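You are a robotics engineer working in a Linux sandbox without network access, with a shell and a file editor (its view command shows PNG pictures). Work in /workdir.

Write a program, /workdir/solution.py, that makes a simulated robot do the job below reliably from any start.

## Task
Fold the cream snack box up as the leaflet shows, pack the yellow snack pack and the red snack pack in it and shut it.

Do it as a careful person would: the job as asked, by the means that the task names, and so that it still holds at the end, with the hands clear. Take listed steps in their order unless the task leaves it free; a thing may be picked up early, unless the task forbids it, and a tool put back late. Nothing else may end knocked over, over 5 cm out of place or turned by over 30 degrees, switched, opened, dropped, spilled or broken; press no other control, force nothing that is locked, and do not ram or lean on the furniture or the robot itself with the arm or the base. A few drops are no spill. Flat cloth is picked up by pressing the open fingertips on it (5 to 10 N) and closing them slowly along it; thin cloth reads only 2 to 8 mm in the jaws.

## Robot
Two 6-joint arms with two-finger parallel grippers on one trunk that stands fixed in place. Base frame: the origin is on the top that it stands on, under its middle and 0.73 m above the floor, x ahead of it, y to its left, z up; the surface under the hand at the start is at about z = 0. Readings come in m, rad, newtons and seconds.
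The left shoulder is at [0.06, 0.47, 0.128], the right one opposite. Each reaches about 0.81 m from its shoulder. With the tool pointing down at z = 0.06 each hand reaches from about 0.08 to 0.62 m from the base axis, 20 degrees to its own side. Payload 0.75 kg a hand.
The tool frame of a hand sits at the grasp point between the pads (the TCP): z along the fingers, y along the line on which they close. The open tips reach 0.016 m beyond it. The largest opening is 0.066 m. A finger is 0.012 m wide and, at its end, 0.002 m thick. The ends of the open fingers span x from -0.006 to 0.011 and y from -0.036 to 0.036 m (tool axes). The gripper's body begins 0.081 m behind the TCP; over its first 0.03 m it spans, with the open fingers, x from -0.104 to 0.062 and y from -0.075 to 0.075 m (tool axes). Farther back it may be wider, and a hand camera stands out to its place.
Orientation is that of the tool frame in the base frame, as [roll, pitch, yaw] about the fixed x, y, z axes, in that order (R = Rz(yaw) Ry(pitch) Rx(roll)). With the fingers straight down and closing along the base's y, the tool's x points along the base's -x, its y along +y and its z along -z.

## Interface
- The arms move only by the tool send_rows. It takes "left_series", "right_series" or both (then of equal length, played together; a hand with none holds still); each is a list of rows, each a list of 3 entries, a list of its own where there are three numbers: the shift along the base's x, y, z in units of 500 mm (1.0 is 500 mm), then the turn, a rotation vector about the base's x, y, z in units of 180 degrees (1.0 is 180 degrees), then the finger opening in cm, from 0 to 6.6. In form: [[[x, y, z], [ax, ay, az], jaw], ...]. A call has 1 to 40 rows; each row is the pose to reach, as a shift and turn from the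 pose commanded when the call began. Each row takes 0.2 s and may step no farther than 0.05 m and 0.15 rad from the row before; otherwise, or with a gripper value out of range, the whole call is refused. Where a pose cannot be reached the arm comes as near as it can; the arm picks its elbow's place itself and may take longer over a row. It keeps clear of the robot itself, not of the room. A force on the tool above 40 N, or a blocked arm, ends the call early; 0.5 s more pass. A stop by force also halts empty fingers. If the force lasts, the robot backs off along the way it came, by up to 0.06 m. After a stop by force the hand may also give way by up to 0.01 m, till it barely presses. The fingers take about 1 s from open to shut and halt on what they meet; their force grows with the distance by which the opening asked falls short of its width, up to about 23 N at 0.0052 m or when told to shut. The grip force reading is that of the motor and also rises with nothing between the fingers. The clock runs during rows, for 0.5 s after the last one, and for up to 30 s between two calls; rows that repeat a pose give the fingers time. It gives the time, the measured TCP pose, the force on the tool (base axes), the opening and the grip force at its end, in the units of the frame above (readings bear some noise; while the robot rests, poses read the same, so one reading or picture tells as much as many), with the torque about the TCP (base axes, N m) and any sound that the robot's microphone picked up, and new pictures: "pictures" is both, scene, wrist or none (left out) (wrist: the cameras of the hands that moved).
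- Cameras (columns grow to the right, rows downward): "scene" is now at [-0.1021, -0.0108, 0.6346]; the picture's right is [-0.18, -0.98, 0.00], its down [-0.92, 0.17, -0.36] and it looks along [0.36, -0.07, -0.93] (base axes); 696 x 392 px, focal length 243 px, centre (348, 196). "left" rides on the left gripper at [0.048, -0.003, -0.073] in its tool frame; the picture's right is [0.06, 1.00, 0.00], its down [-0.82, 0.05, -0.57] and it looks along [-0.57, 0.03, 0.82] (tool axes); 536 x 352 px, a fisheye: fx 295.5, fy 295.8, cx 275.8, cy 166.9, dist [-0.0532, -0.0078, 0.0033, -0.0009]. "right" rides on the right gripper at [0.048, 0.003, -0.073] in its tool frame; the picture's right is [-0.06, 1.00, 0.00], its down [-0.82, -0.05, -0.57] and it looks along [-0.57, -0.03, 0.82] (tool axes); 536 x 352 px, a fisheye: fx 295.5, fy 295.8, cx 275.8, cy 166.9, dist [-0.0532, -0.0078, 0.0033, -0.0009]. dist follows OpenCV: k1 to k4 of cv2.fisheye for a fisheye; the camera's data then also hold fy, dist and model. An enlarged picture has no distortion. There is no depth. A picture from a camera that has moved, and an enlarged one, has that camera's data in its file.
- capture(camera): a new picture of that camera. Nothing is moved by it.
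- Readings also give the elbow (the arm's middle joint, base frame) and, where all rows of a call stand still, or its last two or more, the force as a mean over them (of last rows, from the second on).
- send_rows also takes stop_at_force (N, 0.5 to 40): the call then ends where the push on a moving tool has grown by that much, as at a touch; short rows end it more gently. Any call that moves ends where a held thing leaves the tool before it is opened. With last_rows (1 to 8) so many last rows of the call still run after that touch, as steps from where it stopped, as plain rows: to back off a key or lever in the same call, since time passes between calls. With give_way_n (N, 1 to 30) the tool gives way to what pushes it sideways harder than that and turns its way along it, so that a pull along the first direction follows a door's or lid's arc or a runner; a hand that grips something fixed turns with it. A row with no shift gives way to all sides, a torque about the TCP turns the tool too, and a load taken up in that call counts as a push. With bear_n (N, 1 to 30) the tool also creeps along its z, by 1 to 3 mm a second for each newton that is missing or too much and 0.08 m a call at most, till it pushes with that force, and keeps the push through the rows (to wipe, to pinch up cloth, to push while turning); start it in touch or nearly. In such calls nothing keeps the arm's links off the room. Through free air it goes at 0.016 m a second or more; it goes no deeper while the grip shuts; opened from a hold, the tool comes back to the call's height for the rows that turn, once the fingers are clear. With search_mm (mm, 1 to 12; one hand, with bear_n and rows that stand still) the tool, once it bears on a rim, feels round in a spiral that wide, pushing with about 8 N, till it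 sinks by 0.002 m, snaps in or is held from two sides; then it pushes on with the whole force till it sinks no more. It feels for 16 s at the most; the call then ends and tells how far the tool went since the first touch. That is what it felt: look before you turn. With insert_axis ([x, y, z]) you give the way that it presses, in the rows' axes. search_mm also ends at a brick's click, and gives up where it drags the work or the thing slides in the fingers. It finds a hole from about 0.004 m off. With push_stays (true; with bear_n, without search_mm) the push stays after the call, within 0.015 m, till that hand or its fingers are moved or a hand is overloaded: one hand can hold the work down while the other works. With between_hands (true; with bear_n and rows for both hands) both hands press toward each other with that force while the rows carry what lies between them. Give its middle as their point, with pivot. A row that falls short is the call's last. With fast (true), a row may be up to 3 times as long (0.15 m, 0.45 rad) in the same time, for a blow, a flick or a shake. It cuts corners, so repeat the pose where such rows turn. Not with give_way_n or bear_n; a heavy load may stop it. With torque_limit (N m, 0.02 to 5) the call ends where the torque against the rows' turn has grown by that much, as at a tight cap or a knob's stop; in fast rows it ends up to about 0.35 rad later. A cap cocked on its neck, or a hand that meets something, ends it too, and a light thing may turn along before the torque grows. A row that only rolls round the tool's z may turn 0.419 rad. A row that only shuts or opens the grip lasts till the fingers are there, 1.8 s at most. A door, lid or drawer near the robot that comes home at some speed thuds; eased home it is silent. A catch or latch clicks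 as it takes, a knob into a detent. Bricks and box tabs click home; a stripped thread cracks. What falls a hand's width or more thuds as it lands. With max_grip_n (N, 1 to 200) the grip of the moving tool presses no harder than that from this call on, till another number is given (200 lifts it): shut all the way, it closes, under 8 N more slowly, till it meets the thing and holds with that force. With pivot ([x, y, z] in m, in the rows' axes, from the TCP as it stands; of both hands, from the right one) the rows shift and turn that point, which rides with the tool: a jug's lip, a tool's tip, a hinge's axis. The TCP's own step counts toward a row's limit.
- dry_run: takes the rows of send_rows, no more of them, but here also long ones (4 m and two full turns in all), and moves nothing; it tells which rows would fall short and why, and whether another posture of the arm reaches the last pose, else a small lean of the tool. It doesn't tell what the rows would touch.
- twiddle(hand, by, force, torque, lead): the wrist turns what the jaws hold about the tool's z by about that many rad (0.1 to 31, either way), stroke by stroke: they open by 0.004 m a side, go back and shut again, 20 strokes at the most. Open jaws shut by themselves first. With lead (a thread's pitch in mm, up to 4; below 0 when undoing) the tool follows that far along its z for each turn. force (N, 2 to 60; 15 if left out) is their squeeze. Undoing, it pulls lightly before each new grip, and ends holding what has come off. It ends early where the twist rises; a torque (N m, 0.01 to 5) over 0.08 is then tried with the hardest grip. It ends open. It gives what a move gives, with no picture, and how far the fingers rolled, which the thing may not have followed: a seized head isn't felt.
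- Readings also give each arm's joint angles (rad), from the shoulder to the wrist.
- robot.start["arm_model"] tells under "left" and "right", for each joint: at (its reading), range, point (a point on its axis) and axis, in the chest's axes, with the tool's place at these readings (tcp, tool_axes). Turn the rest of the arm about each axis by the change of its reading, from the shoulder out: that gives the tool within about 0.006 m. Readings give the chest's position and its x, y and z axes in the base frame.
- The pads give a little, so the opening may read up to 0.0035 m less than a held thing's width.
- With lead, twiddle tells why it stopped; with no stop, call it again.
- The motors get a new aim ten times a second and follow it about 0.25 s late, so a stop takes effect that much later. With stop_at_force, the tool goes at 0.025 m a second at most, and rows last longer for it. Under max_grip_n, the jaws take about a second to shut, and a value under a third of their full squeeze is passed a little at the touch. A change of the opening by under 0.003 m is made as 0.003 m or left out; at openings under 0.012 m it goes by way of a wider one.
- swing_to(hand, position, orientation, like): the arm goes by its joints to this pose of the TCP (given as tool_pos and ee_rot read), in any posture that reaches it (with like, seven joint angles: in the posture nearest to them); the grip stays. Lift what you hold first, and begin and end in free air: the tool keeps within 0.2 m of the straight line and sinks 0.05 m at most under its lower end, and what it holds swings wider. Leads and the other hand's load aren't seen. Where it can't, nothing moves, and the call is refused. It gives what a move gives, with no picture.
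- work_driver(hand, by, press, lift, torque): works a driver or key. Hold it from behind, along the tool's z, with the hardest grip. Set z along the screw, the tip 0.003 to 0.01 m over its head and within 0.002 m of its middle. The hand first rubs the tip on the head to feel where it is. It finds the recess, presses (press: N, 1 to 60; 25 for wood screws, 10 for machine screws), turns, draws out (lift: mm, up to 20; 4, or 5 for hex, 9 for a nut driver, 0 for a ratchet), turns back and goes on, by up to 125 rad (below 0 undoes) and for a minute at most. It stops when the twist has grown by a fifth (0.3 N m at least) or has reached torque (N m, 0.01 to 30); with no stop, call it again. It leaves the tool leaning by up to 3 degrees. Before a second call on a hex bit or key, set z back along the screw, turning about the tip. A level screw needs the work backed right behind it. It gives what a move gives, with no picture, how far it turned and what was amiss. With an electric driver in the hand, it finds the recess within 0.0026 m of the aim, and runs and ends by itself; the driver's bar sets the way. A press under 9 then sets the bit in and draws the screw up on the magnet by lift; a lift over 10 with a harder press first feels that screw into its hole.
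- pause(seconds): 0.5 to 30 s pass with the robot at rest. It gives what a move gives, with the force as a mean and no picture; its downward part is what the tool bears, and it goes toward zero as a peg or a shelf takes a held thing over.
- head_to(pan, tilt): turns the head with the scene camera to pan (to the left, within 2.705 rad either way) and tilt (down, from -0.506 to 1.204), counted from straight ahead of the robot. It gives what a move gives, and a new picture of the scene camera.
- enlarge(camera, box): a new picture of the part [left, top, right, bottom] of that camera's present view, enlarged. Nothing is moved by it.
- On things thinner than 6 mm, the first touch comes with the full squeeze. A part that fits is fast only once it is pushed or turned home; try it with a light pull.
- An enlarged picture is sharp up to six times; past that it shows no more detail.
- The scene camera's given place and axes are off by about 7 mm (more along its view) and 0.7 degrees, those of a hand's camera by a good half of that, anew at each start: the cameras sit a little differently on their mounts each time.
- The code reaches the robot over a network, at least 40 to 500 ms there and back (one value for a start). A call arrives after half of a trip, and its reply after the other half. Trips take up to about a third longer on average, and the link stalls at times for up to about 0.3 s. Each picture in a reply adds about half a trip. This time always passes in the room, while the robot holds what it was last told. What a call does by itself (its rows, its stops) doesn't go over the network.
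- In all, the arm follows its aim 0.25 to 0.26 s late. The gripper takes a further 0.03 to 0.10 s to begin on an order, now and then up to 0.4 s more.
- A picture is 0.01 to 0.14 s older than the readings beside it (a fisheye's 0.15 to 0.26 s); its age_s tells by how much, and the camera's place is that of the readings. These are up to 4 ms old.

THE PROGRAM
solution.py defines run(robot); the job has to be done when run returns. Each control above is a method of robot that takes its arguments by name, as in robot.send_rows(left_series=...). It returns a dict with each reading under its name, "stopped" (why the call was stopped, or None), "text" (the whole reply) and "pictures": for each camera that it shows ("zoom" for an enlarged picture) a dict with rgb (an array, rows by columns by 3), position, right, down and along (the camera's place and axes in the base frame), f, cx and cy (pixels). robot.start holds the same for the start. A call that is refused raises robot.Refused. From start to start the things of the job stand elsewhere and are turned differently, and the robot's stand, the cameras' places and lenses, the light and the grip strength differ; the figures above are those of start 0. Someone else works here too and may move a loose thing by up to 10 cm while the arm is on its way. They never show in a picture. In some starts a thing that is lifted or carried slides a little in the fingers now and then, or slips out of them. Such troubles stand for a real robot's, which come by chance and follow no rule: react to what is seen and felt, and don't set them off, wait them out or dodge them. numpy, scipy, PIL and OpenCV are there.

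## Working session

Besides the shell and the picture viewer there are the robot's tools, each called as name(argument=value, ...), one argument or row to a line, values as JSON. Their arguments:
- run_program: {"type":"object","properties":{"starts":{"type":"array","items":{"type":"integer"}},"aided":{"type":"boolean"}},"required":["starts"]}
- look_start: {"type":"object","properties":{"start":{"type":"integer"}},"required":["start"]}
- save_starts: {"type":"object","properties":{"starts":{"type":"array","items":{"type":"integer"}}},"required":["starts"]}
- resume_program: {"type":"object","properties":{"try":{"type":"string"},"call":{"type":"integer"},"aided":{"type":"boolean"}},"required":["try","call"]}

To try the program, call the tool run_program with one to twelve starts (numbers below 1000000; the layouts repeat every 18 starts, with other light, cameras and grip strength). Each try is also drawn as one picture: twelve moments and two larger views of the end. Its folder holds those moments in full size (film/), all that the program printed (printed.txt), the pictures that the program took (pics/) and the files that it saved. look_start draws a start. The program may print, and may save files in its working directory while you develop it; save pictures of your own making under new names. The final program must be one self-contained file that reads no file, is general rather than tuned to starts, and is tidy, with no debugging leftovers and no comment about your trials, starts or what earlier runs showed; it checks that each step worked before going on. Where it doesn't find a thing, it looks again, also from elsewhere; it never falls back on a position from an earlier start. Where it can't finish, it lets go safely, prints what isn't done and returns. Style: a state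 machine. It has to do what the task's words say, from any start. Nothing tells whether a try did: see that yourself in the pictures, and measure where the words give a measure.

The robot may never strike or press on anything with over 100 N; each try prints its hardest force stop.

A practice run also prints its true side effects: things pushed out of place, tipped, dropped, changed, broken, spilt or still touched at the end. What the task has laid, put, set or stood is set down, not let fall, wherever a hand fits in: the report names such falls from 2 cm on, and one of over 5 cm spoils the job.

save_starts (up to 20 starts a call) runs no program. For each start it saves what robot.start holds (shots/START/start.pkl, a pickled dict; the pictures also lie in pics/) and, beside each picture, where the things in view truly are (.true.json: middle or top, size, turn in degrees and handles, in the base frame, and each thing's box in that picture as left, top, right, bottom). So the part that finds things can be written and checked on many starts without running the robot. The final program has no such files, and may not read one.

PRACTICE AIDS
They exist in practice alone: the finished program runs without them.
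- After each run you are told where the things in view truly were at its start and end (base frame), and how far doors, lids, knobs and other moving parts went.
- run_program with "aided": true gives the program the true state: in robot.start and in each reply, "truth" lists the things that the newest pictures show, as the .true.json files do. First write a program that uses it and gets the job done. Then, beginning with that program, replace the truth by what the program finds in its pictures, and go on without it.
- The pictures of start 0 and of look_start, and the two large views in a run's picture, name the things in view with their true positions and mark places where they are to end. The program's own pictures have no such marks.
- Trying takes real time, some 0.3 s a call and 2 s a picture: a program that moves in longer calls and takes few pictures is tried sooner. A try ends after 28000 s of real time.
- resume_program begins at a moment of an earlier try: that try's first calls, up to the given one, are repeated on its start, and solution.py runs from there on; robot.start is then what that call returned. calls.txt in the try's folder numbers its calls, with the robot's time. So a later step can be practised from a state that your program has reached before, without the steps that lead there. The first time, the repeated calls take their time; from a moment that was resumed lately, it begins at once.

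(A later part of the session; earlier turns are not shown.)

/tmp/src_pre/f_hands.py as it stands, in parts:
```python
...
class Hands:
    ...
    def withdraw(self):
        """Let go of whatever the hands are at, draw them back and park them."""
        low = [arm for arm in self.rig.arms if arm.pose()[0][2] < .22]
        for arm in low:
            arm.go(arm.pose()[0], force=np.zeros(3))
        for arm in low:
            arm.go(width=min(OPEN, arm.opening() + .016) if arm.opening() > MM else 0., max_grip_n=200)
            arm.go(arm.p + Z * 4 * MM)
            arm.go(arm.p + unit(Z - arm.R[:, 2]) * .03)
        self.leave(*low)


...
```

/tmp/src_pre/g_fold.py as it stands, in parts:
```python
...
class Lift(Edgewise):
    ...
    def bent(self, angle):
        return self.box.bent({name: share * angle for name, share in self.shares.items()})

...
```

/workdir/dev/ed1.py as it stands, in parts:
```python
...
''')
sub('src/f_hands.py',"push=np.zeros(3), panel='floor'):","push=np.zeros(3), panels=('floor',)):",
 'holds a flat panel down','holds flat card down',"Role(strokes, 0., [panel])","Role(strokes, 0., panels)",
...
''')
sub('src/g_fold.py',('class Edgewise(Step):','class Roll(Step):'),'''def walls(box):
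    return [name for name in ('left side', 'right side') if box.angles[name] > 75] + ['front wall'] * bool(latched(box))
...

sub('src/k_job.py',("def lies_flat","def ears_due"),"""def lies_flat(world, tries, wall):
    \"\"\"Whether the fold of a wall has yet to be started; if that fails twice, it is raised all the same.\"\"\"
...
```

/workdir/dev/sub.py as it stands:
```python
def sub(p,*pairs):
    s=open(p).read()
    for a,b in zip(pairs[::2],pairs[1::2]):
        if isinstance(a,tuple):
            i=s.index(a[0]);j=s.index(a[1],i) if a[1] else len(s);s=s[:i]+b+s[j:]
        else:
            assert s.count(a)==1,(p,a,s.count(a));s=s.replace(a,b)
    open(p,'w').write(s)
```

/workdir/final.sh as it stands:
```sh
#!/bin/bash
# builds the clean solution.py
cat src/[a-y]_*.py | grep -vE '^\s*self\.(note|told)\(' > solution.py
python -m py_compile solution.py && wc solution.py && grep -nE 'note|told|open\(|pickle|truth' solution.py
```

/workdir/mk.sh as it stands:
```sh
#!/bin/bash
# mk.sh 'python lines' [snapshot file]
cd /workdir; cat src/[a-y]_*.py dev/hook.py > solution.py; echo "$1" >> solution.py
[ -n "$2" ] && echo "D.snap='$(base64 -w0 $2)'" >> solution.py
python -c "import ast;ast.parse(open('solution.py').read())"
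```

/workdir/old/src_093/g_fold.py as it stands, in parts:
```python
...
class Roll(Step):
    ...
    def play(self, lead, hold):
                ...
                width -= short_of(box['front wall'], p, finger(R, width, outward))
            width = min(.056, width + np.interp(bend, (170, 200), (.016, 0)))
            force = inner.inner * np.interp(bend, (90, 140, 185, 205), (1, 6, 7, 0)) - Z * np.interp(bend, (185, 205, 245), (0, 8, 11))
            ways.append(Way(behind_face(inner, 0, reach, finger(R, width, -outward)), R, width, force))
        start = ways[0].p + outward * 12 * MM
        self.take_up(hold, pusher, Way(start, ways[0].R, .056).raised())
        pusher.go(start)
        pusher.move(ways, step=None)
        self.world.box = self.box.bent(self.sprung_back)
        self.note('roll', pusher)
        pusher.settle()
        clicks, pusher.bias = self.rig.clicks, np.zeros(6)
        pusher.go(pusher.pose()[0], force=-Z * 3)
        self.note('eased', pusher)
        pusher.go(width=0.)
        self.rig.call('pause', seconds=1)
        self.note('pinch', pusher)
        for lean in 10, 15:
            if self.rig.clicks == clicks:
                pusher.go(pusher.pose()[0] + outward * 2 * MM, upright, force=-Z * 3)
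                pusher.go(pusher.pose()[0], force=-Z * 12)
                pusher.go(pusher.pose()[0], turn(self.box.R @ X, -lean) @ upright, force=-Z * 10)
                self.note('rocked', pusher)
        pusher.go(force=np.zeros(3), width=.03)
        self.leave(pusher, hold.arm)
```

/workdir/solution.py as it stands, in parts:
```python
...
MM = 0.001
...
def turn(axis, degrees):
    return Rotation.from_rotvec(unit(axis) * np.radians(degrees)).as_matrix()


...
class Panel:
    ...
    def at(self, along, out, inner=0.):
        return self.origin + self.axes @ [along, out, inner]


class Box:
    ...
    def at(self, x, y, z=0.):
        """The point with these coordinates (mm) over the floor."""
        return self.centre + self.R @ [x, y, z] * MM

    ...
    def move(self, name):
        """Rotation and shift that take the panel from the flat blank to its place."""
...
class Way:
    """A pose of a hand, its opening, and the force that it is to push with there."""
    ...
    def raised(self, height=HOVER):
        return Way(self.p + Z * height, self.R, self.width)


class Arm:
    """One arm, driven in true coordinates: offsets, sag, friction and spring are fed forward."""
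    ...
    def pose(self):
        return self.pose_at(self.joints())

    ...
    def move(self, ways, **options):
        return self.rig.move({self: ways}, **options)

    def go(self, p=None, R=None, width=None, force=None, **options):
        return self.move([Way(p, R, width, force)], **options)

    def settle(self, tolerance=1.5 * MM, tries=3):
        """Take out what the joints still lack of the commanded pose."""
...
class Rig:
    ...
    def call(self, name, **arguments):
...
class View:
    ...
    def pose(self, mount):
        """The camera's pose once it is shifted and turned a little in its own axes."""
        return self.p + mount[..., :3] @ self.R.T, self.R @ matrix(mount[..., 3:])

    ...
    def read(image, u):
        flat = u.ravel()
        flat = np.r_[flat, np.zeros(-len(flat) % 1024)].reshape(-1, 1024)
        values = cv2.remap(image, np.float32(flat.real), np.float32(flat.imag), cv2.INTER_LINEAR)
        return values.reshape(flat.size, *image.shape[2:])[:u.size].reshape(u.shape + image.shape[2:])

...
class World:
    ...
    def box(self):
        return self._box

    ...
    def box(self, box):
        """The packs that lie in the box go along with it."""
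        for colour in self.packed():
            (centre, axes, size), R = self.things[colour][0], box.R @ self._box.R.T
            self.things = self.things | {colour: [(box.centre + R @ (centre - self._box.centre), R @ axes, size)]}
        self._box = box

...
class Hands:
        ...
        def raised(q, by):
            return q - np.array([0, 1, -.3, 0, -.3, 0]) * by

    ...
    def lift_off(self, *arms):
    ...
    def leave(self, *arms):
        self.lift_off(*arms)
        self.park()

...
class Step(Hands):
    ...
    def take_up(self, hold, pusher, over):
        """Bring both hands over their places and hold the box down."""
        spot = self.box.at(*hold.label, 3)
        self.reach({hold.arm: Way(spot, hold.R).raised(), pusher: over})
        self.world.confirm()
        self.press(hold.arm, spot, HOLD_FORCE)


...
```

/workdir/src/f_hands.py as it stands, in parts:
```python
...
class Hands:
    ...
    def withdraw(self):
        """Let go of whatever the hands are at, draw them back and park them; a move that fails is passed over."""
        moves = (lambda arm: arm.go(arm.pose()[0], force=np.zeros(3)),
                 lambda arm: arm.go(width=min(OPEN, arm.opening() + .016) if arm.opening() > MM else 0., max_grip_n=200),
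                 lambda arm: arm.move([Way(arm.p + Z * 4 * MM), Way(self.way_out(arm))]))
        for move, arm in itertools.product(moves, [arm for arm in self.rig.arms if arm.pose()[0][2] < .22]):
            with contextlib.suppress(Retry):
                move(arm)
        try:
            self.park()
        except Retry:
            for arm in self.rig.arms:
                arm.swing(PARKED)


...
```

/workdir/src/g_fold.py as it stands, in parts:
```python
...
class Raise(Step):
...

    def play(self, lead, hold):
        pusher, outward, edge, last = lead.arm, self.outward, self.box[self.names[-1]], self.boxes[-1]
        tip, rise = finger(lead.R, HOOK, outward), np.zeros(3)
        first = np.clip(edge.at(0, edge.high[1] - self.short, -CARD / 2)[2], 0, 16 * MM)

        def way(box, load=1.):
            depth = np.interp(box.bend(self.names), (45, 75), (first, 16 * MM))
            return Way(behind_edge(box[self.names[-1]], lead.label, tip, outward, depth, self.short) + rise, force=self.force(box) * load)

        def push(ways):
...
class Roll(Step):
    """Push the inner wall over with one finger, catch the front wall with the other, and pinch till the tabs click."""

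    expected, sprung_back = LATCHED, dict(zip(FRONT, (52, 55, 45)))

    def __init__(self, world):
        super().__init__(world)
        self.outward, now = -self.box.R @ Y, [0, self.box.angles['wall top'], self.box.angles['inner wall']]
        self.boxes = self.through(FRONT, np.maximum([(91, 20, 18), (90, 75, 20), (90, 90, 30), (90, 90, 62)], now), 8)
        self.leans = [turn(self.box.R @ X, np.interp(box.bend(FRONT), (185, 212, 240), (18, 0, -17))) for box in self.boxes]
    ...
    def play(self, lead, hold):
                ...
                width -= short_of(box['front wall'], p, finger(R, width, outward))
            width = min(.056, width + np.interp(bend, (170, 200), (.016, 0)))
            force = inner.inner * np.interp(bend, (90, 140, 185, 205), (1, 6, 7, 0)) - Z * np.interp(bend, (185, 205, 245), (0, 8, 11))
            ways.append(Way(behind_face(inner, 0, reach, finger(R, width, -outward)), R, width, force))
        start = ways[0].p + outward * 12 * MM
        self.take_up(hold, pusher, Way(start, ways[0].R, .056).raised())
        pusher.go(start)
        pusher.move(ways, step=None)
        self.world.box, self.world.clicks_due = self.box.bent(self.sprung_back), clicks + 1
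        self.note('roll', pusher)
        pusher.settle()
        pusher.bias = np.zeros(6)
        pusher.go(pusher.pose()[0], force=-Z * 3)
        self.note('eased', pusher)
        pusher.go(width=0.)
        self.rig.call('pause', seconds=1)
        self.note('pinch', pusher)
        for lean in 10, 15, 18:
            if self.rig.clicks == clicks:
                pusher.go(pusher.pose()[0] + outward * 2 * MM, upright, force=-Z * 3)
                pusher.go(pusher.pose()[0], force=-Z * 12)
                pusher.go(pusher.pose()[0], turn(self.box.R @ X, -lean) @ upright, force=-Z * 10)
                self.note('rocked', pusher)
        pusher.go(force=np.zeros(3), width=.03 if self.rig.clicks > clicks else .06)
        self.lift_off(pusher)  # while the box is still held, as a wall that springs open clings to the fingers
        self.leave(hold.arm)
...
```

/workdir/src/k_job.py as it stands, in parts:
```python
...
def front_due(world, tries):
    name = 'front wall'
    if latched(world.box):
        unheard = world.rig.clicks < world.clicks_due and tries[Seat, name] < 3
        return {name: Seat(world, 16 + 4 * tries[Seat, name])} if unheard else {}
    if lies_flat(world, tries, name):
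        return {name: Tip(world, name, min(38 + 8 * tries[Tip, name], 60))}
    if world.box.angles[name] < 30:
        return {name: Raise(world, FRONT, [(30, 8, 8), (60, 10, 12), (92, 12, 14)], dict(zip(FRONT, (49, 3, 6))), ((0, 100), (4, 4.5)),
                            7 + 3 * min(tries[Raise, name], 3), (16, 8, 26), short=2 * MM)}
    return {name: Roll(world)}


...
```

resume_program(
  try="092_start112",
  call=418,
  aided=true,
)

```text
start 112: the program ran to its end; ended at 1265 s after 106 calls; force stops 0; side effects: none; picture: runs/095_start112/film.png
truly, at the start (base frame, m): cream snack box middle [0.031, -0.185, 0.002], turned 145.0 degrees; yellow snack pack middle [0.014, 0.284, 0.02], turned -63.0 degrees; cream snack box inside top [0.03, -0.187, 0.003], turned 145.0 degrees; red snack pack middle [0.06, 0.202, 0.02], turned -59.0 degrees; box leaflet middle [0.409, -0.081, 0.133], turned -87.0 degrees; cream snack box inner wall middle [0.129, -0.047, 0.002], turned to -0.0 degrees (shut 90.0, open 0.0); cream snack box left front ear middle [0.194, -0.163, 0.002], turned to -0.0 degrees (shut 90.0, open 0.0); cream snack box wall top middle [0.113, -0.07, 0.002], turned to -0.0 degrees (shut 90.0, open 0.0); cream snack box front wall middle [0.096, -0.094, 0.002], turned to -0.0 degrees (shut 90.0, open 0.0); cream snack box left side middle [0.129, -0.255, 0.002], turned to -0.0 degrees (shut 90.0, open 0.0); cream snack box left back ear middle [0.065, -0.346, 0.002], turned to 0.0 degrees (shut 90.0, open 0.0); small board middle [0.037, 0.243, 0.005], turned -61.0 degrees
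truly, at the end (base frame, m): cream snack box middle [0.171, -0.054, 0.002], turned 151.0 degrees; yellow snack pack middle [0.014, 0.284, 0.02], turned -63.0 degrees; cream snack box inside top [0.17, -0.056, 0.003], turned 151.0 degrees; red snack pack middle [0.06, 0.202, 0.02], turned -59.0 degrees; cream snack box left lid wing middle [0.158, -0.302, 0.002], turned to 0.0 degrees (shut 90.0, open 0.0)
truly, parts that move: cream snack box inner wall turns from 90 (shut) to 0 (open) degrees: -0 at the start, -0 to 110.9 on the way, 107.8 at the end; cream snack box left front ear turns from 90 (shut) to 0 (open) degrees: -0 at the start, -0 to 92.3 on the way, 89.6 at the end; cream snack box wall top turns from 90 (shut) to 0 (open) degrees: -0 at the start, -0 to 97.6 on the way, 70 at the end; cream snack box front wall turns from 90 (shut) to 0 (open) degrees: -0 at the start, -0 to 90.6 on the way, 89.7 at the end; cream snack box left side turns from 90 (shut) to 0 (open) degrees: -0 at the start, -0 to 90.8 on the way, 89.8 at the end; cream snack box left back ear turns from 90 (shut) to 0 (open) degrees: 0 at the start, 0 to 85.3 on the way, 85.2 at the end; cream snack box left lid wing turns from 90 (shut) to 0 (open) degrees: 0 at the start, 0 to 0 on the way, 0 at the end; cream snack box right front ear turns from 90 (shut) to 0 (open) degrees: 95.3 at the start, 89.5 to 95.3 on the way, 89.6 at the end
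The box is folded, packed and shut.
```

```bash
cd /workdir && cut -c1-150 runs/095_start112/log.txt
```

```text
420   look @179,-66,151 e8,-14,0.2 0.93 
420 Roll F 0.1 l[0 0] r[-2 -3]
428     roll l [  2.2 -76.7  15.5] e [ 2.2 -0.4 -7.2] F [-2.3  0.8 -3.5] w38 F90 T98 I57 LS90 LF90 RS91 RF91
433     eased l [  1.  -76.   20.7] e [-0.  -0.2  0. ] F [ 2.5 -2.9 -3.9] w35 F90 T97 I55 LS90 LF90 RS91 RF91
436     pinch l [  1.1 -78.7  21.4] e [ 0.  -2.9  0.7] F [ 0.9 -0.1 -2.2] w29 F90 T93 I65 LS90 LF90 RS91 RF90
444   look RS91 RF90 F52(54) T56(53) I35 @178,-66,151 e8,-14,0.3 0.93 
444 Roll F 0.2 l[-3  0] r[ 0 -3]
450     roll l [  5.2 -78.3  13.1] e [  5.2  -2.5 -10.5] F [-2.1  1.6 -1.8] w37 F89 T94 I65 LS91 LF90 RS91 RF90
455     eased l [ -1.5 -74.7  30.2] e [ 0.3 -0.8  2.8] F [-0.9  1.8  0.1] w37 F88 T89 I57 LS90 LF90 RS91 RF90
458     pinch l [ -2.1 -79.9  32. ] e [-0.3 -5.9  4.6] F [-5.   7.1 -4.9] w22 F91 T84 I78 LS90 LF92 RS91 RF92
466   look I42 @178,-68,150 e8,-14,-0.1 0.93 
466 Roll F 0.4 l[0 0] r[-2 -3]
472     roll l [  2.6 -79.   13.5] e [ 2.6 -2.7 -9.2] F [-2.   1.6 -1.5] w38 F89 T91 I67 LS90 LF90 RS91 RF90
477     eased l [  1.2 -77.5  21.6] e [-0.3 -0.6  0.5] F [ 3.8 -4.  -1.6] w36 F88 T87 I66 LS90 LF90 RS91 RF90
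480     pinch l [  0.1 -85.4  24.7] e [-1.4 -8.4  3.5] F [-1.9  5.8 -4.6] w14 F90 T69 I111 LS90 LF90 RS91 RF90
488   look F90 T70(80) I109(99) @178,-69,150 e8,-15,-0.5 0.86 
488 Seat F 0.0 l[0 0]
495     seated l [ -0.9 -83.4  55.5] e [-0.9 -1.   0.6] F [ -1.4   1.1 -20.2] w0 
500   look T80? I99? @178,-69,150 e7,-14,-0.4 0.84 
500 Seat F 0.0 r[0 0]
508     seated r [  0.7 -82.9  57.9] e [ 0.7 -0.5  3.1] F [  0.1   0.4 -25.5] w0 
513   look @178,-69,150 e8,-14,-0.4 0.85 
513 Seat F 0.0 l[0 0]
520     seated l [  0.8 -82.9  55.5] e [ 0.8 -0.5  0.6] F [ -1.1  -0.1 -26.3] w0 
524   look @178,-68,150 e8,-15,-0.4 0.82 
UNTIL
524 PRINT The box is folded, packed and shut.
END done LS90 RS91 LF90 RF90 LB85 RB87 F90 T70 I108 B-0 L0 P0 LW0 RW0
took 172s, 524 calls, clock 1264 {'capture': 16, 'enlarge': 3, 'send_rows': 116, 'pause': 9}
```

```bash
cd /workdir && export OMP_NUM_THREADS=1 OPENBLAS_NUM_THREADS=1; PYTHONPATH=dev:$PYTHONPATH python - <<'E'
from sub import sub
s=open('src/g_fold.py').read()
i=s.index("        self.world.box, self.world.clicks_due")
s=s[:i]+'''        self.world.box = self.box.bent(self.sprung_back)
        self.note('roll', pusher)
        pusher.settle()
        pusher.bias = np.zeros(6)
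        pusher.go(pusher.pose()[0], force=-Z * 3)

    def play(self, lead, hold):
        pusher, upright, due = lead.arm, lead.R, self.rig.clicks + 1
        self.world.clicks_due = due
        self.straddle(lead, hold)
        pusher.go(width=0.)
        self.rig.call('pause', seconds=1)
        self.note('pinch', pusher)
        for lean in 10, 15, 18:
            if self.rig.clicks < due:
                pusher.go(pusher.pose()[0] + self.outward * 2 * MM, upright, force=-Z * 3)
                pusher.go(pusher.pose()[0], force=-Z * 12)
                pusher.go(pusher.pose()[0], turn(self.box.R @ X, -lean) @ upright, force=-Z * 10)
                self.note('rocked', pusher)
        pusher.go(force=np.zeros(3), width=.06 if self.rig.clicks < due else .03)
        self.lift_off(pusher)  # while the box is still held, as a wall that springs open clings to the fingers
        self.leave(hold.arm)


class Seat(Roll):
    """Pinch and rock a rolled wall once more, whose tabs stand on the rims of their slots."""

    def straddle(self, lead, hold):
        grip = Way(self.box.at(0, -83, 20), lead.R, .03)
        self.take_up(hold, lead.arm, grip.raised())
        lead.arm.move([grip])
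        lead.arm.settle()
        self.world.box = self.box.bent(self.sprung_back)
'''
a='''    def play(self, lead, hold):
        pusher, upright, outward, clicks, ways = lead.arm, lead.R, self.outward, self.rig.clicks, []'''
assert a in s
s=s.replace(a,'''    def straddle(self, lead, hold):
        """Roll the wall over till it stands between the fingers."""
        pusher, upright, outward, ways = lead.arm, lead.R, self.outward, []''').replace("and pinch till the tabs click","and pinch and rock till the tabs click")
open('src/g_fold.py','w').write(s)
sub('src/k_job.py','Seat(world, 16 + 4 * tries[Seat, name])','Seat(world)')
E
./mk.sh "D.notes=('Roll','Seat');D.until=lambda j:j.state!='front'" runs/092_start112/snap0418.pkl; sed -i 's/for lean in 10, 15, 18:/for lean in ((10, 15, 18) if D.steps > 1 else ()):/' solution.py
```

```text
(no output)
```

resume_program(
  try="092_start112",
  call=418,
  aided=true,
)

```text
start 112: the program ran to its end; ended at 1149 s after 50 calls; force stops 0; side effects: none; picture: runs/096_start112/film.png
truly, at the start (base frame, m): cream snack box middle [0.031, -0.185, 0.002], turned 145.0 degrees; yellow snack pack middle [0.014, 0.284, 0.02], turned -63.0 degrees; cream snack box inside top [0.03, -0.187, 0.003], turned 145.0 degrees; red snack pack middle [0.06, 0.202, 0.02], turned -59.0 degrees; box leaflet middle [0.409, -0.081, 0.133], turned -87.0 degrees; cream snack box inner wall middle [0.129, -0.047, 0.002], turned to -0.0 degrees (shut 90.0, open 0.0); cream snack box left front ear middle [0.194, -0.163, 0.002], turned to -0.0 degrees (shut 90.0, open 0.0); cream snack box wall top middle [0.113, -0.07, 0.002], turned to -0.0 degrees (shut 90.0, open 0.0); cream snack box front wall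 middle [0.096, -0.094, 0.002], turned to -0.0 degrees (shut 90.0, open 0.0); cream snack box left side middle [0.129, -0.255, 0.002], turned to -0.0 degrees (shut 90.0, open 0.0); cream snack box left back ear middle [0.065, -0.346, 0.002], turned to 0.0 degrees (shut 90.0, open 0.0); small board middle [0.037, 0.243, 0.005], turned -61.0 degrees
truly, at the end (base frame, m): cream snack box middle [0.169, -0.054, 0.002], turned 152.0 degrees; yellow snack pack middle [0.014, 0.284, 0.02], turned -63.0 degrees; cream snack box inside top [0.168, -0.055, 0.003], turned 152.0 degrees; red snack pack middle [0.06, 0.202, 0.02], turned -59.0 degrees; cream snack box left lid wing middle [0.16, -0.302, 0.002], turned to 0.0 degrees (shut 90.0, open 0.0)
truly, parts that move: cream snack box inner wall turns from 90 (shut) to 0 (open) degrees: -0 at the start, -0 to 110.6 on the way, 98.3 at the end; cream snack box left front ear turns from 90 (shut) to 0 (open) degrees: -0 at the start, -0 to 101.5 on the way, 89.6 at the end; cream snack box wall top turns from 90 (shut) to 0 (open) degrees: -0 at the start, -0 to 97.5 on the way, 80.8 at the end; cream snack box front wall turns from 90 (shut) to 0 (open) degrees: -0 at the start, -0 to 90.9 on the way, 89.5 at the end; cream snack box left side turns from 90 (shut) to 0 (open) degrees: -0 at the start, -0 to 92 on the way, 90.1 at the end; cream snack box left back ear turns from 90 (shut) to 0 (open) degrees: 0 at the start, 0 to 85.3 on the way, 85.2 at the end; cream snack box left lid wing turns from 90 (shut) to 0 (open) degrees: 0 at the start, 0 to 0 on the way, 0 at the end; cream snack box right front ear turns from 90 (shut) to 0 (open) degrees: 95.3 at the start, 89.5 to 99.6 on the way, 89.6 at the end
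The box is folded, packed and shut.
```

```bash
cd /workdir && cut -c1-150 runs/096_start112/log.txt
```

```text
420   look @179,-66,151 e8,-14,0.2 0.93 
420 Roll F 0.1 l[0 0] r[-2 -3]
428     roll l [  1.5 -78.   16.7] e [ 1.5 -1.7 -6.1] F [-2.6  1.9 -4.7] w36 F89 T97 I59 LS90 LF90 RS92 RF91
435     pinch l [  0.4 -81.8  23.5] e [-0.8 -4.9  2.9] F [-1.5  5.7 -2.8] w21 F91 T73 I96 LS90 LF92 RS91 RF92
443   look RS91 RF90 F52 T56(59) I49 @178,-67,151 e8,-14,0.3 0.93 
443 Roll F 0.2 l[-3  0] r[ 0 -3]
449     roll l [ -3.  -69.1  38.6] e [-3.   6.7 15. ] F [ -2.1   1.8 -21. ] w41 F91 T33 I99 LS92 LF101 RS91 RF99
456     pinch l [  5.2 -86.7  13.2] e [ 0.8 -7.8  0.2] F [-2.6  5.9 -2.3] w16 F90 T70 I110 LS90 LF90 RS91 RF90
TEXT 459 heard: click, click
460     rocked l [  6.2 -84.5  12.3] e [ 0.1 -0.7 -0.6] F [ -3.2   5.7 -10. ] w10 F90 T80 I100 LS90 LF90 RS91 RF90
468   look F90 T81 I98 @176,-68,151 e8,-14,-0.4 0.85 
UNTIL
468 PRINT The box is folded, packed and shut.
END done LS90 RS91 LF90 RF90 LB85 RB87 F90 T81 I98 B0 L-0 P0 LW0 RW0
took 85s, 468 calls, clock 1148 {'capture': 7, 'enlarge': 1, 'send_rows': 59, 'pause': 3}
```

```bash
cd /workdir && sed -i 's/if D.steps > 1 else ()):/if isinstance(self, Seat) else ()):/' solution.py; grep -c "isinstance(self, Seat)" solution.py
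```

```text
1
```

resume_program(
  try="092_start112",
  call=418,
  aided=true,
)

```text
start 112: the program ran to its end; ended at 1149 s after 46 calls; force stops 0; side effects: none; picture: runs/097_start112/film.png
truly, at the start (base frame, m): cream snack box middle [0.031, -0.185, 0.002], turned 145.0 degrees; yellow snack pack middle [0.014, 0.284, 0.02], turned -63.0 degrees; cream snack box inside top [0.03, -0.187, 0.003], turned 145.0 degrees; red snack pack middle [0.06, 0.202, 0.02], turned -59.0 degrees; box leaflet middle [0.409, -0.081, 0.133], turned -87.0 degrees; cream snack box inner wall middle [0.129, -0.047, 0.002], turned to -0.0 degrees (shut 90.0, open 0.0); cream snack box left front ear middle [0.194, -0.163, 0.002], turned to -0.0 degrees (shut 90.0, open 0.0); cream snack box wall top middle [0.113, -0.07, 0.002], turned to -0.0 degrees (shut 90.0, open 0.0); cream snack box front wall middle [0.096, -0.094, 0.002], turned to -0.0 degrees (shut 90.0, open 0.0); cream snack box left side middle [0.129, -0.255, 0.002], turned to -0.0 degrees (shut 90.0, open 0.0); cream snack box left back ear middle [0.065, -0.346, 0.002], turned to 0.0 degrees (shut 90.0, open 0.0); small board middle [0.037, 0.243, 0.005], turned -61.0 degrees
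truly, at the end (base frame, m): cream snack box middle [0.171, -0.053, 0.002], turned 151.0 degrees; yellow snack pack middle [0.014, 0.284, 0.02], turned -63.0 degrees; cream snack box inside top [0.17, -0.054, 0.003], turned 151.0 degrees; red snack pack middle [0.06, 0.202, 0.02], turned -59.0 degrees; cream snack box left lid wing middle [0.159, -0.3, 0.002], turned to 0.0 degrees (shut 90.0, open 0.0)
truly, parts that move: cream snack box inner wall turns from 90 (shut) to 0 (open) degrees: -0 at the start, -0 to 110.1 on the way, 99.2 at the end; cream snack box left front ear turns from 90 (shut) to 0 (open) degrees: -0 at the start, -0 to 92.3 on the way, 89.6 at the end; cream snack box wall top turns from 90 (shut) to 0 (open) degrees: -0 at the start, -0 to 97.4 on the way, 79.9 at the end; cream snack box front wall turns from 90 (shut) to 0 (open) degrees: -0 at the start, -0 to 90.6 on the way, 89.5 at the end; cream snack box left side turns from 90 (shut) to 0 (open) degrees: -0 at the start, -0 to 90 on the way, 89.9 at the end; cream snack box left back ear turns from 90 (shut) to 0 (open) degrees: 0 at the start, 0 to 85.3 on the way, 85.2 at the end; cream snack box left lid wing turns from 90 (shut) to 0 (open) degrees: 0 at the start, 0 to 0 on the way, 0 at the end; cream snack box right front ear turns from 90 (shut) to 0 (open) degrees: 95.3 at the start, 89.6 to 95.6 on the way, 89.6 at the end
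The box is folded, packed and shut.
```

```bash
cd /workdir && cut -c1-130 runs/097_start112/log.txt
```

```text
420   look @179,-66,151 e8,-14,0.2 0.93 
420 Roll F 0.1 l[0 0] r[-2 -3]
428     roll l [  1.7 -77.6  15.9] e [ 1.7 -1.2 -6.9] F [-2.1  2.3 -4.6] w37 F89 T97 I61 LS90 LF90 RS91 RF90
435     pinch l [  0.8 -85.5  23.9] e [-1.2 -7.9  3.5] F [-3.5  7.9 -6.3] w14 F90 T70 I110 LS90 LF90 RS91 RF90
443   look RS91 RF90 F90 T70(80) I109(99) @178,-67,151 e8,-14,0.1 0.82 
443 Seat F 0.0 l[0 0] r[-2 -3]
452     pinch l [  0.2 -84.   19.4] e [ 0.2 -1.  -0.6] F [-3.8  3.  -3.3] w8 F90 T70 I110 LS90 LF90 RS91
TEXT 455 heard: click, click
456     rocked l [ -0.1 -85.1  18.7] e [-0.2 -0.9 -0.7] F [-6.   5.4 -8.6] w10 F90 T80 I100 LS90 LF90 RS91
464   look T80 I99 @178,-67,150 e8,-14,-0.0 0.84 
UNTIL
464 PRINT The box is folded, packed and shut.
END done LS90 RS91 LF90 RF90 LB85 RB87 F90 T80 I99 B0 L-0 P0 LW0 RW0
took 83s, 464 calls, clock 1148 {'capture': 7, 'enlarge': 1, 'send_rows': 55, 'pause': 3}
```

```bash
cd /workdir && export OMP_NUM_THREADS=1 OPENBLAS_NUM_THREADS=1; PYTHONPATH=dev:$PYTHONPATH python - <<'E'
from sub import sub
sub('src/f_hands.py','''        for move, arm in itertools.product(moves, [arm for arm in self.rig.arms if arm.pose()[0][2] < .22]):
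''','''        low = [arm for arm in self.rig.arms if arm.pose()[0][2] < .22]
        for move, arm in itertools.product(moves, sorted(low, key=Arm.opening, reverse=True)):  # a hand that holds the box down goes last
''')
E
./final.sh; rm -rf old/src_098; cp -r src old/src_098; cp solution.py old/solution_098.py; timeout 200 python dev/smoke.py 8 2>&1 | tail -3 | cut -c1-300
```

```text
  2485  16599 130392 solution.py
920:    """The box in the best of these places, told by all its edges or by some; its creases stay as they are."""
1311:        """Where the hand's camera truly is, told by the flat blank in its picture; None if it doesn't show."""
Rarl0.2 RaRSl0.1 Rall0.6 RaLSl0.1 EaLBl0.1 EaRBl0.1 EaRFl0.3 EaLFr0.5 RaRS2l0.1 RaLS2l0.1 [41.5>205,140,-101] TiFr0.0 RaFl0.1 RoFl0.2 SeFl0.2 SeFl0.2 SeFl0.3 TiBr0.1 [2.1>194,50,-56] RaBl0.3 TwLWl0.0 CrLWl0.1 [12.0>209,15,-122] TwRWr0.3 CrRWr0.4 TwPr0.3 Payr0.1 Parr0.2 [3.3>229,100,-137] ShLr0.1 PrL
```

run_program(
  starts=[233,228,216,203,206,214],
)

```text
start 233: the program ran to its end; ended at 1637 s after 685 calls; force stops 0; side effects: none; picture: runs/098_start233/film.png
truly, at the start (base frame, m): cream snack box middle [0.115, -0.244, 0.002], turned 145.0 degrees; yellow snack pack middle [0.202, 0.132, 0.02], turned -35.0 degrees; cream snack box inside top [0.114, -0.245, 0.003], turned 145.0 degrees; red snack pack middle [0.281, 0.081, 0.02], turned -31.0 degrees; cream snack box left side middle [0.213, -0.313, 0.002], turned to 0.0 degrees (shut 90.0, open 0.0); cream snack box left back ear middle [0.148, -0.404, 0.002], turned to 0.0 degrees (shut 90.0, open 0.0); box leaflet middle [0.489, -0.222, 0.133], turned -90.0 degrees; cream snack box left front ear middle [0.277, -0.221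, 0.002], turned to -0.0 degrees (shut 90.0, open 0.0); cream snack box back wall middle [0.05, -0.335, 0.002], turned to -0.0 degrees (shut 90.0, open 0.0); cream snack box front wall middle [0.18, -0.152, 0.002], turned to -0.0 degrees (shut 90.0, open 0.0); cream snack box lid middle [-0.011, -0.423, 0.002], turned to -0.0 degrees (shut 90.0, open 0.0); cream snack box wall top middle [0.196, -0.128, 0.002], turned to -0.0 degrees (shut 90.0, open 0.0); cream snack box inner wall middle [0.213, -0.105, 0.002], turned to -0.0 degrees (shut 90.0, open 0.0)
truly, at the end (base frame, m): cream snack box middle [0.132, -0.178, 0.002], turned -48.0 degrees; yellow snack pack middle [0.117, -0.14, 0.014], turned -49.0 degrees; cream snack box inside top [0.133, -0.177, 0.003], turned -48.0 degrees; red snack pack middle [0.163, -0.207, 0.014], turned -50.0 degrees; box leaflet middle [0.489, -0.222, 0.133], turned -90.0 degrees; cream snack box right side middle [0.195, -0.248, 0.027], turned to 89.8 degrees (shut 90.0, open 0.0); cream snack box right lid wing middle [0.194, -0.242, 0.032], turned to 91.3 degrees (shut 90.0, open 0.0)
truly, parts that move: cream snack box left side turns from 90 (shut) to 0 (open) degrees: 0 at the start, 0 to 151.3 on the way, 91.2 at the end; cream snack box left back ear turns from 90 (shut) to 0 (open) degrees: 0 at the start, -47.2 to 158.1 on the way, 89.5 at the end; cream snack box left front ear turns from 90 (shut) to 0 (open) degrees: -0 at the start, -47.2 to 151.9 on the way, 89.6 at the end; cream snack box back wall turns from 90 (shut) to 0 (open) degrees: -0 at the start, -2 to 90.5 on the way, 87.6 at the end; cream snack box front wall turns from 90 (shut) to 0 (open) degrees: -0 at the start, -0.1 to 90.6 on the way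, 89.5 at the end; cream snack box lid turns from 90 (shut) to 0 (open) degrees: -0 at the start, -0.9 to 92.8 on the way, 92.8 at the end; cream snack box wall top turns from 90 (shut) to 0 (open) degrees: -0 at the start, -0.1 to 97.9 on the way, 94.8 at the end; cream snack box inner wall turns from 90 (shut) to 0 (open) degrees: -0 at the start, -0 to 110.5 on the way, 84.4 at the end
The box is folded, packed and shut.

start 228: the program ran to its end; ended at 1556 s after 721 calls; force stops 0; side effects: none; picture: runs/098_start228/film.png
truly, at the start (base frame, m): cream snack box middle [0.108, -0.27, 0.002], turned 169.0 degrees; yellow snack pack middle [0.013, 0.21, 0.02], turned -38.0 degrees; cream snack box inside top [0.107, -0.272, 0.003], turned 169.0 degrees; red snack pack middle [0.089, 0.155, 0.02], turned -34.0 degrees; cream snack box left back ear middle [0.203, -0.403, 0.002], turned to 0.0 degrees (shut 90.0, open 0.0); box leaflet middle [0.402, -0.247, 0.133], turned -89.0 degrees; cream snack box left side middle [0.225, -0.294, 0.002], turned to 0.0 degrees (shut 90.0, open 0.0); cream snack box left lid wing middle [0.171, -0.51, 0.002], turned to 0.0 degrees (shut 90.0, open 0.0); cream snack box back wall middle [0.086, -0.38, 0.002], turned to -0.0 degrees (shut 90.0, open 0.0); cream snack box left front ear middle [0.247, -0.183, 0.002], turned to -0.0 degrees (shut 90.0, open 0.0); cream snack box lid middle [0.065, -0.485, 0.002], turned to 0.0 degrees (shut 90.0, open 0.0); cream snack box front wall middle [0.13, -0.16, 0.002], turned to -0.0 degrees (shut 90.0, open 0.0); cream snack box lid flap middle [0.044, -0.586, 0.002], turned to 0.0 degrees (shut 90.0, open 0.0); cream snack box wall top middle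 [0.135, -0.132, 0.002], turned to -0.0 degrees (shut 90.0, open 0.0); cream snack box right back ear middle [-0.031, -0.356, 0.002], turned to 0.0 degrees (shut 90.0, open 0.0); cream snack box right side middle [-0.01, -0.247, 0.002], turned to 0.0 degrees (shut 90.0, open 0.0)
truly, at the end (base frame, m): cream snack box middle [0.315, 0.183, 0.002], turned 152.0 degrees; yellow snack pack middle [0.277, 0.191, 0.014], turned -28.0 degrees; red snack pack middle [0.344, 0.157, 0.014], turned -28.0 degrees; box leaflet middle [0.402, -0.247, 0.133], turned -89.0 degrees; cream snack box wall top middle [0.354, 0.257, 0.053], turned to 87.2 degrees (shut 90.0, open 0.0); cream snack box front wall middle [0.356, 0.26, 0.027], turned to 89.4 degrees (shut 90.0, open 0.0); cream snack box inner wall middle [0.352, 0.254, 0.028], turned to 92.0 degrees (shut 90.0, open 0.0); cream snack box lid flap middle [0.35, 0.25, 0.03], turned to 86.9 degrees (shut 90.0, open 0.0); cream snack box lid middle [0.312, 0.177, 0.052], turned to 92.8 degrees (shut 90.0, open 0.0); cream snack box right lid wing middle [0.235, 0.221, 0.032], turned to 91.9 degrees (shut 90.0, open 0.0); cream snack box right side middle [0.232, 0.227, 0.027], turned to 89.9 degrees (shut 90.0, open 0.0); cream snack box left lid wing middle [0.392, 0.139, 0.032], turned to 93.3 degrees (shut 90.0, open 0.0); cream snack box left side middle [0.398, 0.14, 0.027], turned to 90.9 degrees (shut 90.0, open 0.0)
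truly, parts that move: cream snack box left back ear turns from 90 (shut) to 0 (open) degrees: 0 at the start, -44.8 to 150.1 on the way, 89.5 at the end; cream snack box left side turns from 90 (shut) to 0 (open) degrees: 0 at the start, 0 to 150.9 on the way, 90.9 at the end; cream snack box left lid wing turns from 90 (shut) to 0 (open) degrees: 0 at the start, 0 to 158.3 on the way, 93.3 at the end; cream snack box back wall turns from 90 (shut) to 0 (open) degrees: -0 at the start, -2 to 90.5 on the way, 87.6 at the end; cream snack box left front ear turns from 90 (shut) to 0 (open) degrees: -0 at the start, -44.9 to 152.5 on the way, 89.6 at the end; cream snack box lid turns from 90 (shut) to 0 (open) degrees: 0 at the start, -1 to 92.8 on the way, 92.8 at the end; cream snack box front wall turns from 90 (shut) to 0 (open) degrees: -0 at the start, -0.1 to 90.5 on the way, 89.4 at the end; cream snack box lid flap turns from 90 (shut) to 0 (open) degrees: 0 at the start, 0 to 118 on the way, 86.9 at the end
The box is folded, packed and shut.

start 216: the program ran to its end; ended at 1764 s after 756 calls; force stops 1, the hardest at 40 N; side effects: none; picture: runs/098_start216/film.png
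truly, at the start (base frame, m): cream snack box middle [0.124, -0.226, 0.002], turned -169.0 degrees; yellow snack pack middle [0.212, 0.21, 0.02], turned -50.0 degrees; cream snack box inside top [0.124, -0.228, 0.003], turned -169.0 degrees; red snack pack middle [0.275, 0.14, 0.02], turned -46.0 degrees; cream snack box left front ear middle [0.219, -0.092, 0.002], turned to -0.0 degrees (shut 90.0, open 0.0); small board middle [0.244, 0.175, 0.005], turned -48.0 degrees; cream snack box left lid wing middle [0.275, -0.423, 0.002], turned to 0.0 degrees (shut 90.0, open 0.0); cream snack box inner wall middle [0.09, -0.06, 0.002], turned to -0.0 degrees (shut 90.0, open 0.0); box leaflet middle [0.458, -0.204, 0.133], turned -92.0 degrees; cream snack box left side middle [0.241, -0.203, 0.002], turned to 0.0 degrees (shut 90.0, open 0.0); cream snack box wall top middle [0.096, -0.088, 0.002], turned to -0.0 degrees (shut 90.0, open 0.0); cream snack box front wall middle [0.102, -0.116, 0.002], turned to -0.0 degrees (shut 90.0, open 0.0); cream snack box left back ear middle [0.263, -0.312, 0.002], turned to 0.0 degrees (shut 90.0, open 0.0); cream snack box lid middle [0.168, -0.441, 0.002], turned to 0.0 degrees (shut 90.0, open 0.0); cream snack box lid flap middle [0.188, -0.542, 0.002], turned to 0.0 degrees (shut 90.0, open 0.0); cream snack box back wall middle [0.146, -0.336, 0.002], turned to -0.0 degrees (shut 90.0, open 0.0)
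truly, at the end (base frame, m): cream snack box middle [0.206, -0.05, 0.002], turned 140.0 degrees; yellow snack pack middle [0.23, -0.081, 0.014], turned -39.0 degrees; cream snack box inside top [0.205, -0.052, 0.003], turned 140.0 degrees; red snack pack middle [0.175, -0.038, 0.014], turned -39.0 degrees; box leaflet middle [0.458, -0.204, 0.133], turned -92.0 degrees; small board middle [0.244, 0.175, 0.005], turned -48.0 degrees
truly, parts that move: cream snack box left front ear turns from 90 (shut) to 0 (open) degrees: -0 at the start, -36.8 to 150.1 on the way, 89.6 at the end; cream snack box left lid wing turns from 90 (shut) to 0 (open) degrees: 0 at the start, 0 to 159 on the way, 90.2 at the end; cream snack box inner wall turns from 90 (shut) to 0 (open) degrees: -0 at the start, -0 to 112.5 on the way, 95.3 at the end; cream snack box left side turns from 90 (shut) to 0 (open) degrees: 0 at the start, 0 to 148.7 on the way, 89.5 at the end; cream snack box wall top turns from 90 (shut) to 0 (open) degrees: -0 at the start, -0.2 to 97.5 on the way, 83.8 at the end; cream snack box front wall turns from 90 (shut) to 0 (open) degrees: -0 at the start, -0.1 to 90.5 on the way, 89.5 at the end; cream snack box left back ear turns from 90 (shut) to 0 (open) degrees: 0 at the start, -36.7 to 150.6 on the way, 89.4 at the end; cream snack box lid turns from 90 (shut) to 0 (open) degrees: 0 at the start, -1.4 to 93.7 on the way, 93.7 at the end
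While raising the sides: stopped in row 4 (left hand): the force on the tool passed its limit at 40 N (the readings are from after the stop); the commanded pose is now the measured one
The box is folded, packed and shut.

start 203: the program ran to its end; ended at 2057 s after 812 calls; force stops 0; side effects: none; picture: runs/098_start203/film.png
truly, at the start (base frame, m): cream snack box middle [0.124, 0.232, 0.002], turned -20.0 degrees; yellow snack pack middle [0.207, -0.164, 0.02], turned -150.0 degrees; cream snack box inside top [0.124, 0.234, 0.003], turned -20.0 degrees; red snack pack middle [0.128, -0.214, 0.02], turned -146.0 degrees; cream snack box right front ear middle [0.198, 0.086, 0.002], turned to -0.0 degrees (shut 90.0, open 0.0); cream snack box right side middle [0.236, 0.192, 0.002], turned to 0.0 degrees (shut 90.0, open 0.0); cream snack box right lid wing middle [0.303, 0.404, 0.002], turned to 0.0 degrees (shut 90.0, open 0.0); cream snack box right back ear middle [0.274, 0.297, 0.002], turned to 0.0 degrees (shut 90.0, open 0.0); cream snack box wall top middle [0.075, 0.1, 0.002], turned to -0.0 degrees (shut 90.0, open 0.0); cream snack box inner wall middle [0.066, 0.073, 0.002], turned to -0.0 degrees (shut 90.0, open 0.0); cream snack box front wall middle [0.085, 0.127, 0.002], turned to -0.0 degrees (shut 90.0, open 0.0); small board middle [0.168, -0.189, 0.005], turned -148.0 degrees; cream snack box lid middle [0.199, 0.438, 0.002], turned to 0.0 degrees (shut 90.0, open 0.0); cream snack box lid flap middle [0.234, 0.535, 0.002], turned to 0.0 degrees (shut 90.0, open 0.0); cream snack box back wall middle [0.162, 0.338, 0.002], turned to -0.0 degrees (shut 90.0, open 0.0); cream snack box left front ear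 middle [-0.027, 0.168, 0.002], turned to -0.0 degrees (shut 90.0, open 0.0)
truly, at the end (base frame, m): cream snack box middle [0.138, 0.158, 0.002], turned -138.0 degrees; yellow snack pack middle [0.117, 0.126, 0.014], turned 43.0 degrees; cream snack box inside top [0.139, 0.157, 0.003], turned -138.0 degrees; red snack pack middle [0.17, 0.177, 0.014], turned 42.0 degrees; cream snack box left side middle [0.208, 0.221, 0.027], turned to 89.8 degrees (shut 90.0, open 0.0); cream snack box left lid wing middle [0.207, 0.215, 0.032], turned to 92.1 degrees (shut 90.0, open 0.0); cream snack box left front ear middle [0.13, 0.264, 0.027], turned to 89.6 degrees (shut 90.0, open 0.0)
truly, parts that move: cream snack box right front ear turns from 90 (shut) to 0 (open) degrees: -0 at the start, -33.6 to 154 on the way, 89.6 at the end; cream snack box right side turns from 90 (shut) to 0 (open) degrees: 0 at the start, 0 to 148 on the way, 91.4 at the end; cream snack box right lid wing turns from 90 (shut) to 0 (open) degrees: 0 at the start, -0.5 to 158.9 on the way, 91.9 at the end; cream snack box right back ear turns from 90 (shut) to 0 (open) degrees: 0 at the start, -33.5 to 152.7 on the way, 89.5 at the end; cream snack box wall top turns from 90 (shut) to 0 (open) degrees: -0 at the start, -0 to 98 on the way, 94.8 at the end; cream snack box inner wall turns from 90 (shut) to 0 (open) degrees: -0 at the start, -0 to 109.1 on the way, 84.4 at the end; cream snack box front wall turns from 90 (shut) to 0 (open) degrees: -0 at the start, -0.1 to 90.6 on the way, 89.5 at the end; cream snack box lid turns from 90 (shut) to 0 (open) degrees: 0 at the start, -0.9 to 93 on the way, 93 at the end
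The box is folded, packed and shut.

start 206: the program ran to its end; ended at 1474 s after 643 calls; force stops 0; side effects: none; picture: runs/098_start206/film.png
truly, at the start (base frame, m): cream snack box middle [0.218, 0.135, 0.002], turned 9.0 degrees; yellow snack pack middle [0.112, -0.227, 0.02], turned 19.0 degrees; cream snack box inside top [0.218, 0.136, 0.003], turned 9.0 degrees; red snack pack middle [0.2, -0.194, 0.02], turned 23.0 degrees; cream snack box right front ear middle [0.354, 0.043, 0.002], turned to -0.0 degrees (shut 90.0, open 0.0); cream snack box right side middle [0.336, 0.154, 0.002], turned to 0.0 degrees (shut 90.0, open 0.0); cream snack box front wall middle [0.236, 0.024, 0.002], turned to -0.0 degrees (shut 90.0, open 0.0); cream snack box wall top middle [0.241, -0.005, 0.002], turned to -0.0 degrees (shut 90.0, open 0.0); cream snack box inner wall middle [0.246, -0.033, 0.002], turned to -0.0 degrees (shut 90.0, open 0.0); cream snack box right back ear middle [0.317, 0.265, 0.002], turned to 0.0 degrees (shut 90.0, open 0.0); cream snack box back wall middle [0.199, 0.245, 0.002], turned to -0.0 degrees (shut 90.0, open 0.0); small board middle [0.156, -0.211, 0.005], turned 21.0 degrees; cream snack box left front ear middle [0.119, 0.004, 0.002], turned to -0.0 degrees (shut 90.0, open 0.0); cream snack box left side middle [0.1, 0.115, 0.002], turned to 0.0 degrees (shut 90.0, open 0.0); cream snack box left back ear middle [0.082, 0.225, 0.002], turned to 0.0 degrees (shut 90.0, open 0.0); cream snack box right lid wing middle [0.289, 0.372, 0.002], turned to 0.0 degrees (shut 90.0, open 0.0)
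truly, at the end (base frame, m): cream snack box middle [0.2, 0.128, 0.002], turned -142.0 degrees; cream snack box inside top [0.201, 0.126, 0.003], turned -142.0 degrees; cream snack box left front ear middle [0.198, 0.233, 0.027], turned to 89.6 degrees (shut 90.0, open 0.0); cream snack box left side middle [0.273, 0.186, 0.027], turned to 89.8 degrees (shut 90.0, open 0.0); cream snack box left lid wing middle [0.272, 0.18, 0.032], turned to 89.9 degrees (shut 90.0, open 0.0)
truly, parts that move: cream snack box right front ear turns from 90 (shut) to 0 (open) degrees: -0 at the start, -46.9 to 159.4 on the way, 89.6 at the end; cream snack box right side turns from 90 (shut) to 0 (open) degrees: 0 at the start, 0 to 151.4 on the way, 90.5 at the end; cream snack box front wall turns from 90 (shut) to 0 (open) degrees: -0 at the start, -0.1 to 90.8 on the way, 89.5 at the end; cream snack box wall top turns from 90 (shut) to 0 (open) degrees: -0 at the start, -0.7 to 98.5 on the way, 94.7 at the end; cream snack box inner wall turns from 90 (shut) to 0 (open) degrees: -0 at the start, -0.5 to 110.4 on the way, 84.5 at the end; cream snack box right back ear turns from 90 (shut) to 0 (open) degrees: 0 at the start, -46.9 to 145.3 on the way, 89.5 at the end; cream snack box back wall turns from 90 (shut) to 0 (open) degrees: -0 at the start, -2 to 90.5 on the way, 87.6 at the end; cream snack box left front ear turns from 90 (shut) to 0 (open) degrees: -0 at the start, -40.1 to 167.2 on the way, 89.6 at the end
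While rolling the front wall in: a pose was out of reach
The box is folded, packed and shut.

start 214: the program ran to its end; ended at 1609 s after 744 calls; force stops 0; side effects: none; picture: runs/098_start214/film.png
truly, at the start (base frame, m): cream snack box middle [0.082, -0.209, 0.002], turned 178.0 degrees; yellow snack pack middle [0.146, 0.174, 0.02], turned -37.0 degrees; cream snack box inside top [0.082, -0.211, 0.003], turned 178.0 degrees; red snack pack middle [0.222, 0.12, 0.02], turned -33.0 degrees; box leaflet middle [0.416, -0.258, 0.133], turned -91.0 degrees; cream snack box left lid wing middle [0.185, -0.435, 0.002], turned to 0.0 degrees (shut 90.0, open 0.0); cream snack box left back ear middle [0.198, -0.325, 0.002], turned to 0.0 degrees (shut 90.0, open 0.0); cream snack box left side middle [0.202, -0.213, 0.002], turned to 0.0 degrees (shut 90.0, open 0.0); cream snack box lid middle [0.075, -0.428, 0.002], turned to 0.0 degrees (shut 90.0, open 0.0); cream snack box back wall middle [0.079, -0.321, 0.002], turned to -0.0 degrees (shut 90.0, open 0.0); cream snack box lid flap middle [0.072, -0.531, 0.002], turned to 0.0 degrees (shut 90.0, open 0.0); small board middle [0.184, 0.147, 0.005], turned -35.0 degrees; cream snack box left front ear middle [0.205, -0.101, 0.002], turned to -0.0 degrees (shut 90.0, open 0.0)
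truly, at the end (base frame, m): cream snack box middle [0.095, -0.166, 0.002], turned -54.0 degrees; yellow snack pack middle [0.082, -0.135, 0.014], turned 123.0 degrees; red snack pack middle [0.128, -0.188, 0.014], turned 125.0 degrees; box leaflet middle [0.416, -0.258, 0.133], turned -91.0 degrees; cream snack box right side middle [0.15, -0.242, 0.027], turned to 89.8 degrees (shut 90.0, open 0.0); cream snack box right lid wing middle [0.15, -0.236, 0.032], turned to 93.1 degrees (shut 90.0, open 0.0)
truly, parts that move: cream snack box left lid wing turns from 90 (shut) to 0 (open) degrees: 0 at the start, 0 to 157.4 on the way, 91.3 at the end; cream snack box left back ear turns from 90 (shut) to 0 (open) degrees: 0 at the start, -41.2 to 149.9 on the way, 89.5 at the end; cream snack box left side turns from 90 (shut) to 0 (open) degrees: 0 at the start, 0 to 149.9 on the way, 91.1 at the end; cream snack box lid turns from 90 (shut) to 0 (open) degrees: 0 at the start, -1.6 to 92.7 on the way, 92.7 at the end; cream snack box back wall turns from 90 (shut) to 0 (open) degrees: -0 at the start, -2.2 to 90.5 on the way, 87.5 at the end; cream snack box lid flap turns from 90 (shut) to 0 (open) degrees: 0 at the start, 0 to 115.6 on the way, 87 at the end; cream snack box left front ear turns from 90 (shut) to 0 (open) degrees: -0 at the start, -41.3 to 148.8 on the way, 89.6 at the end; cream snack box inner wall turns from 90 (shut) to 0 (open) degrees: -0 at the start, -0 to 111.4 on the way, 84.4 at the end
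The box is folded, packed and shut.
```

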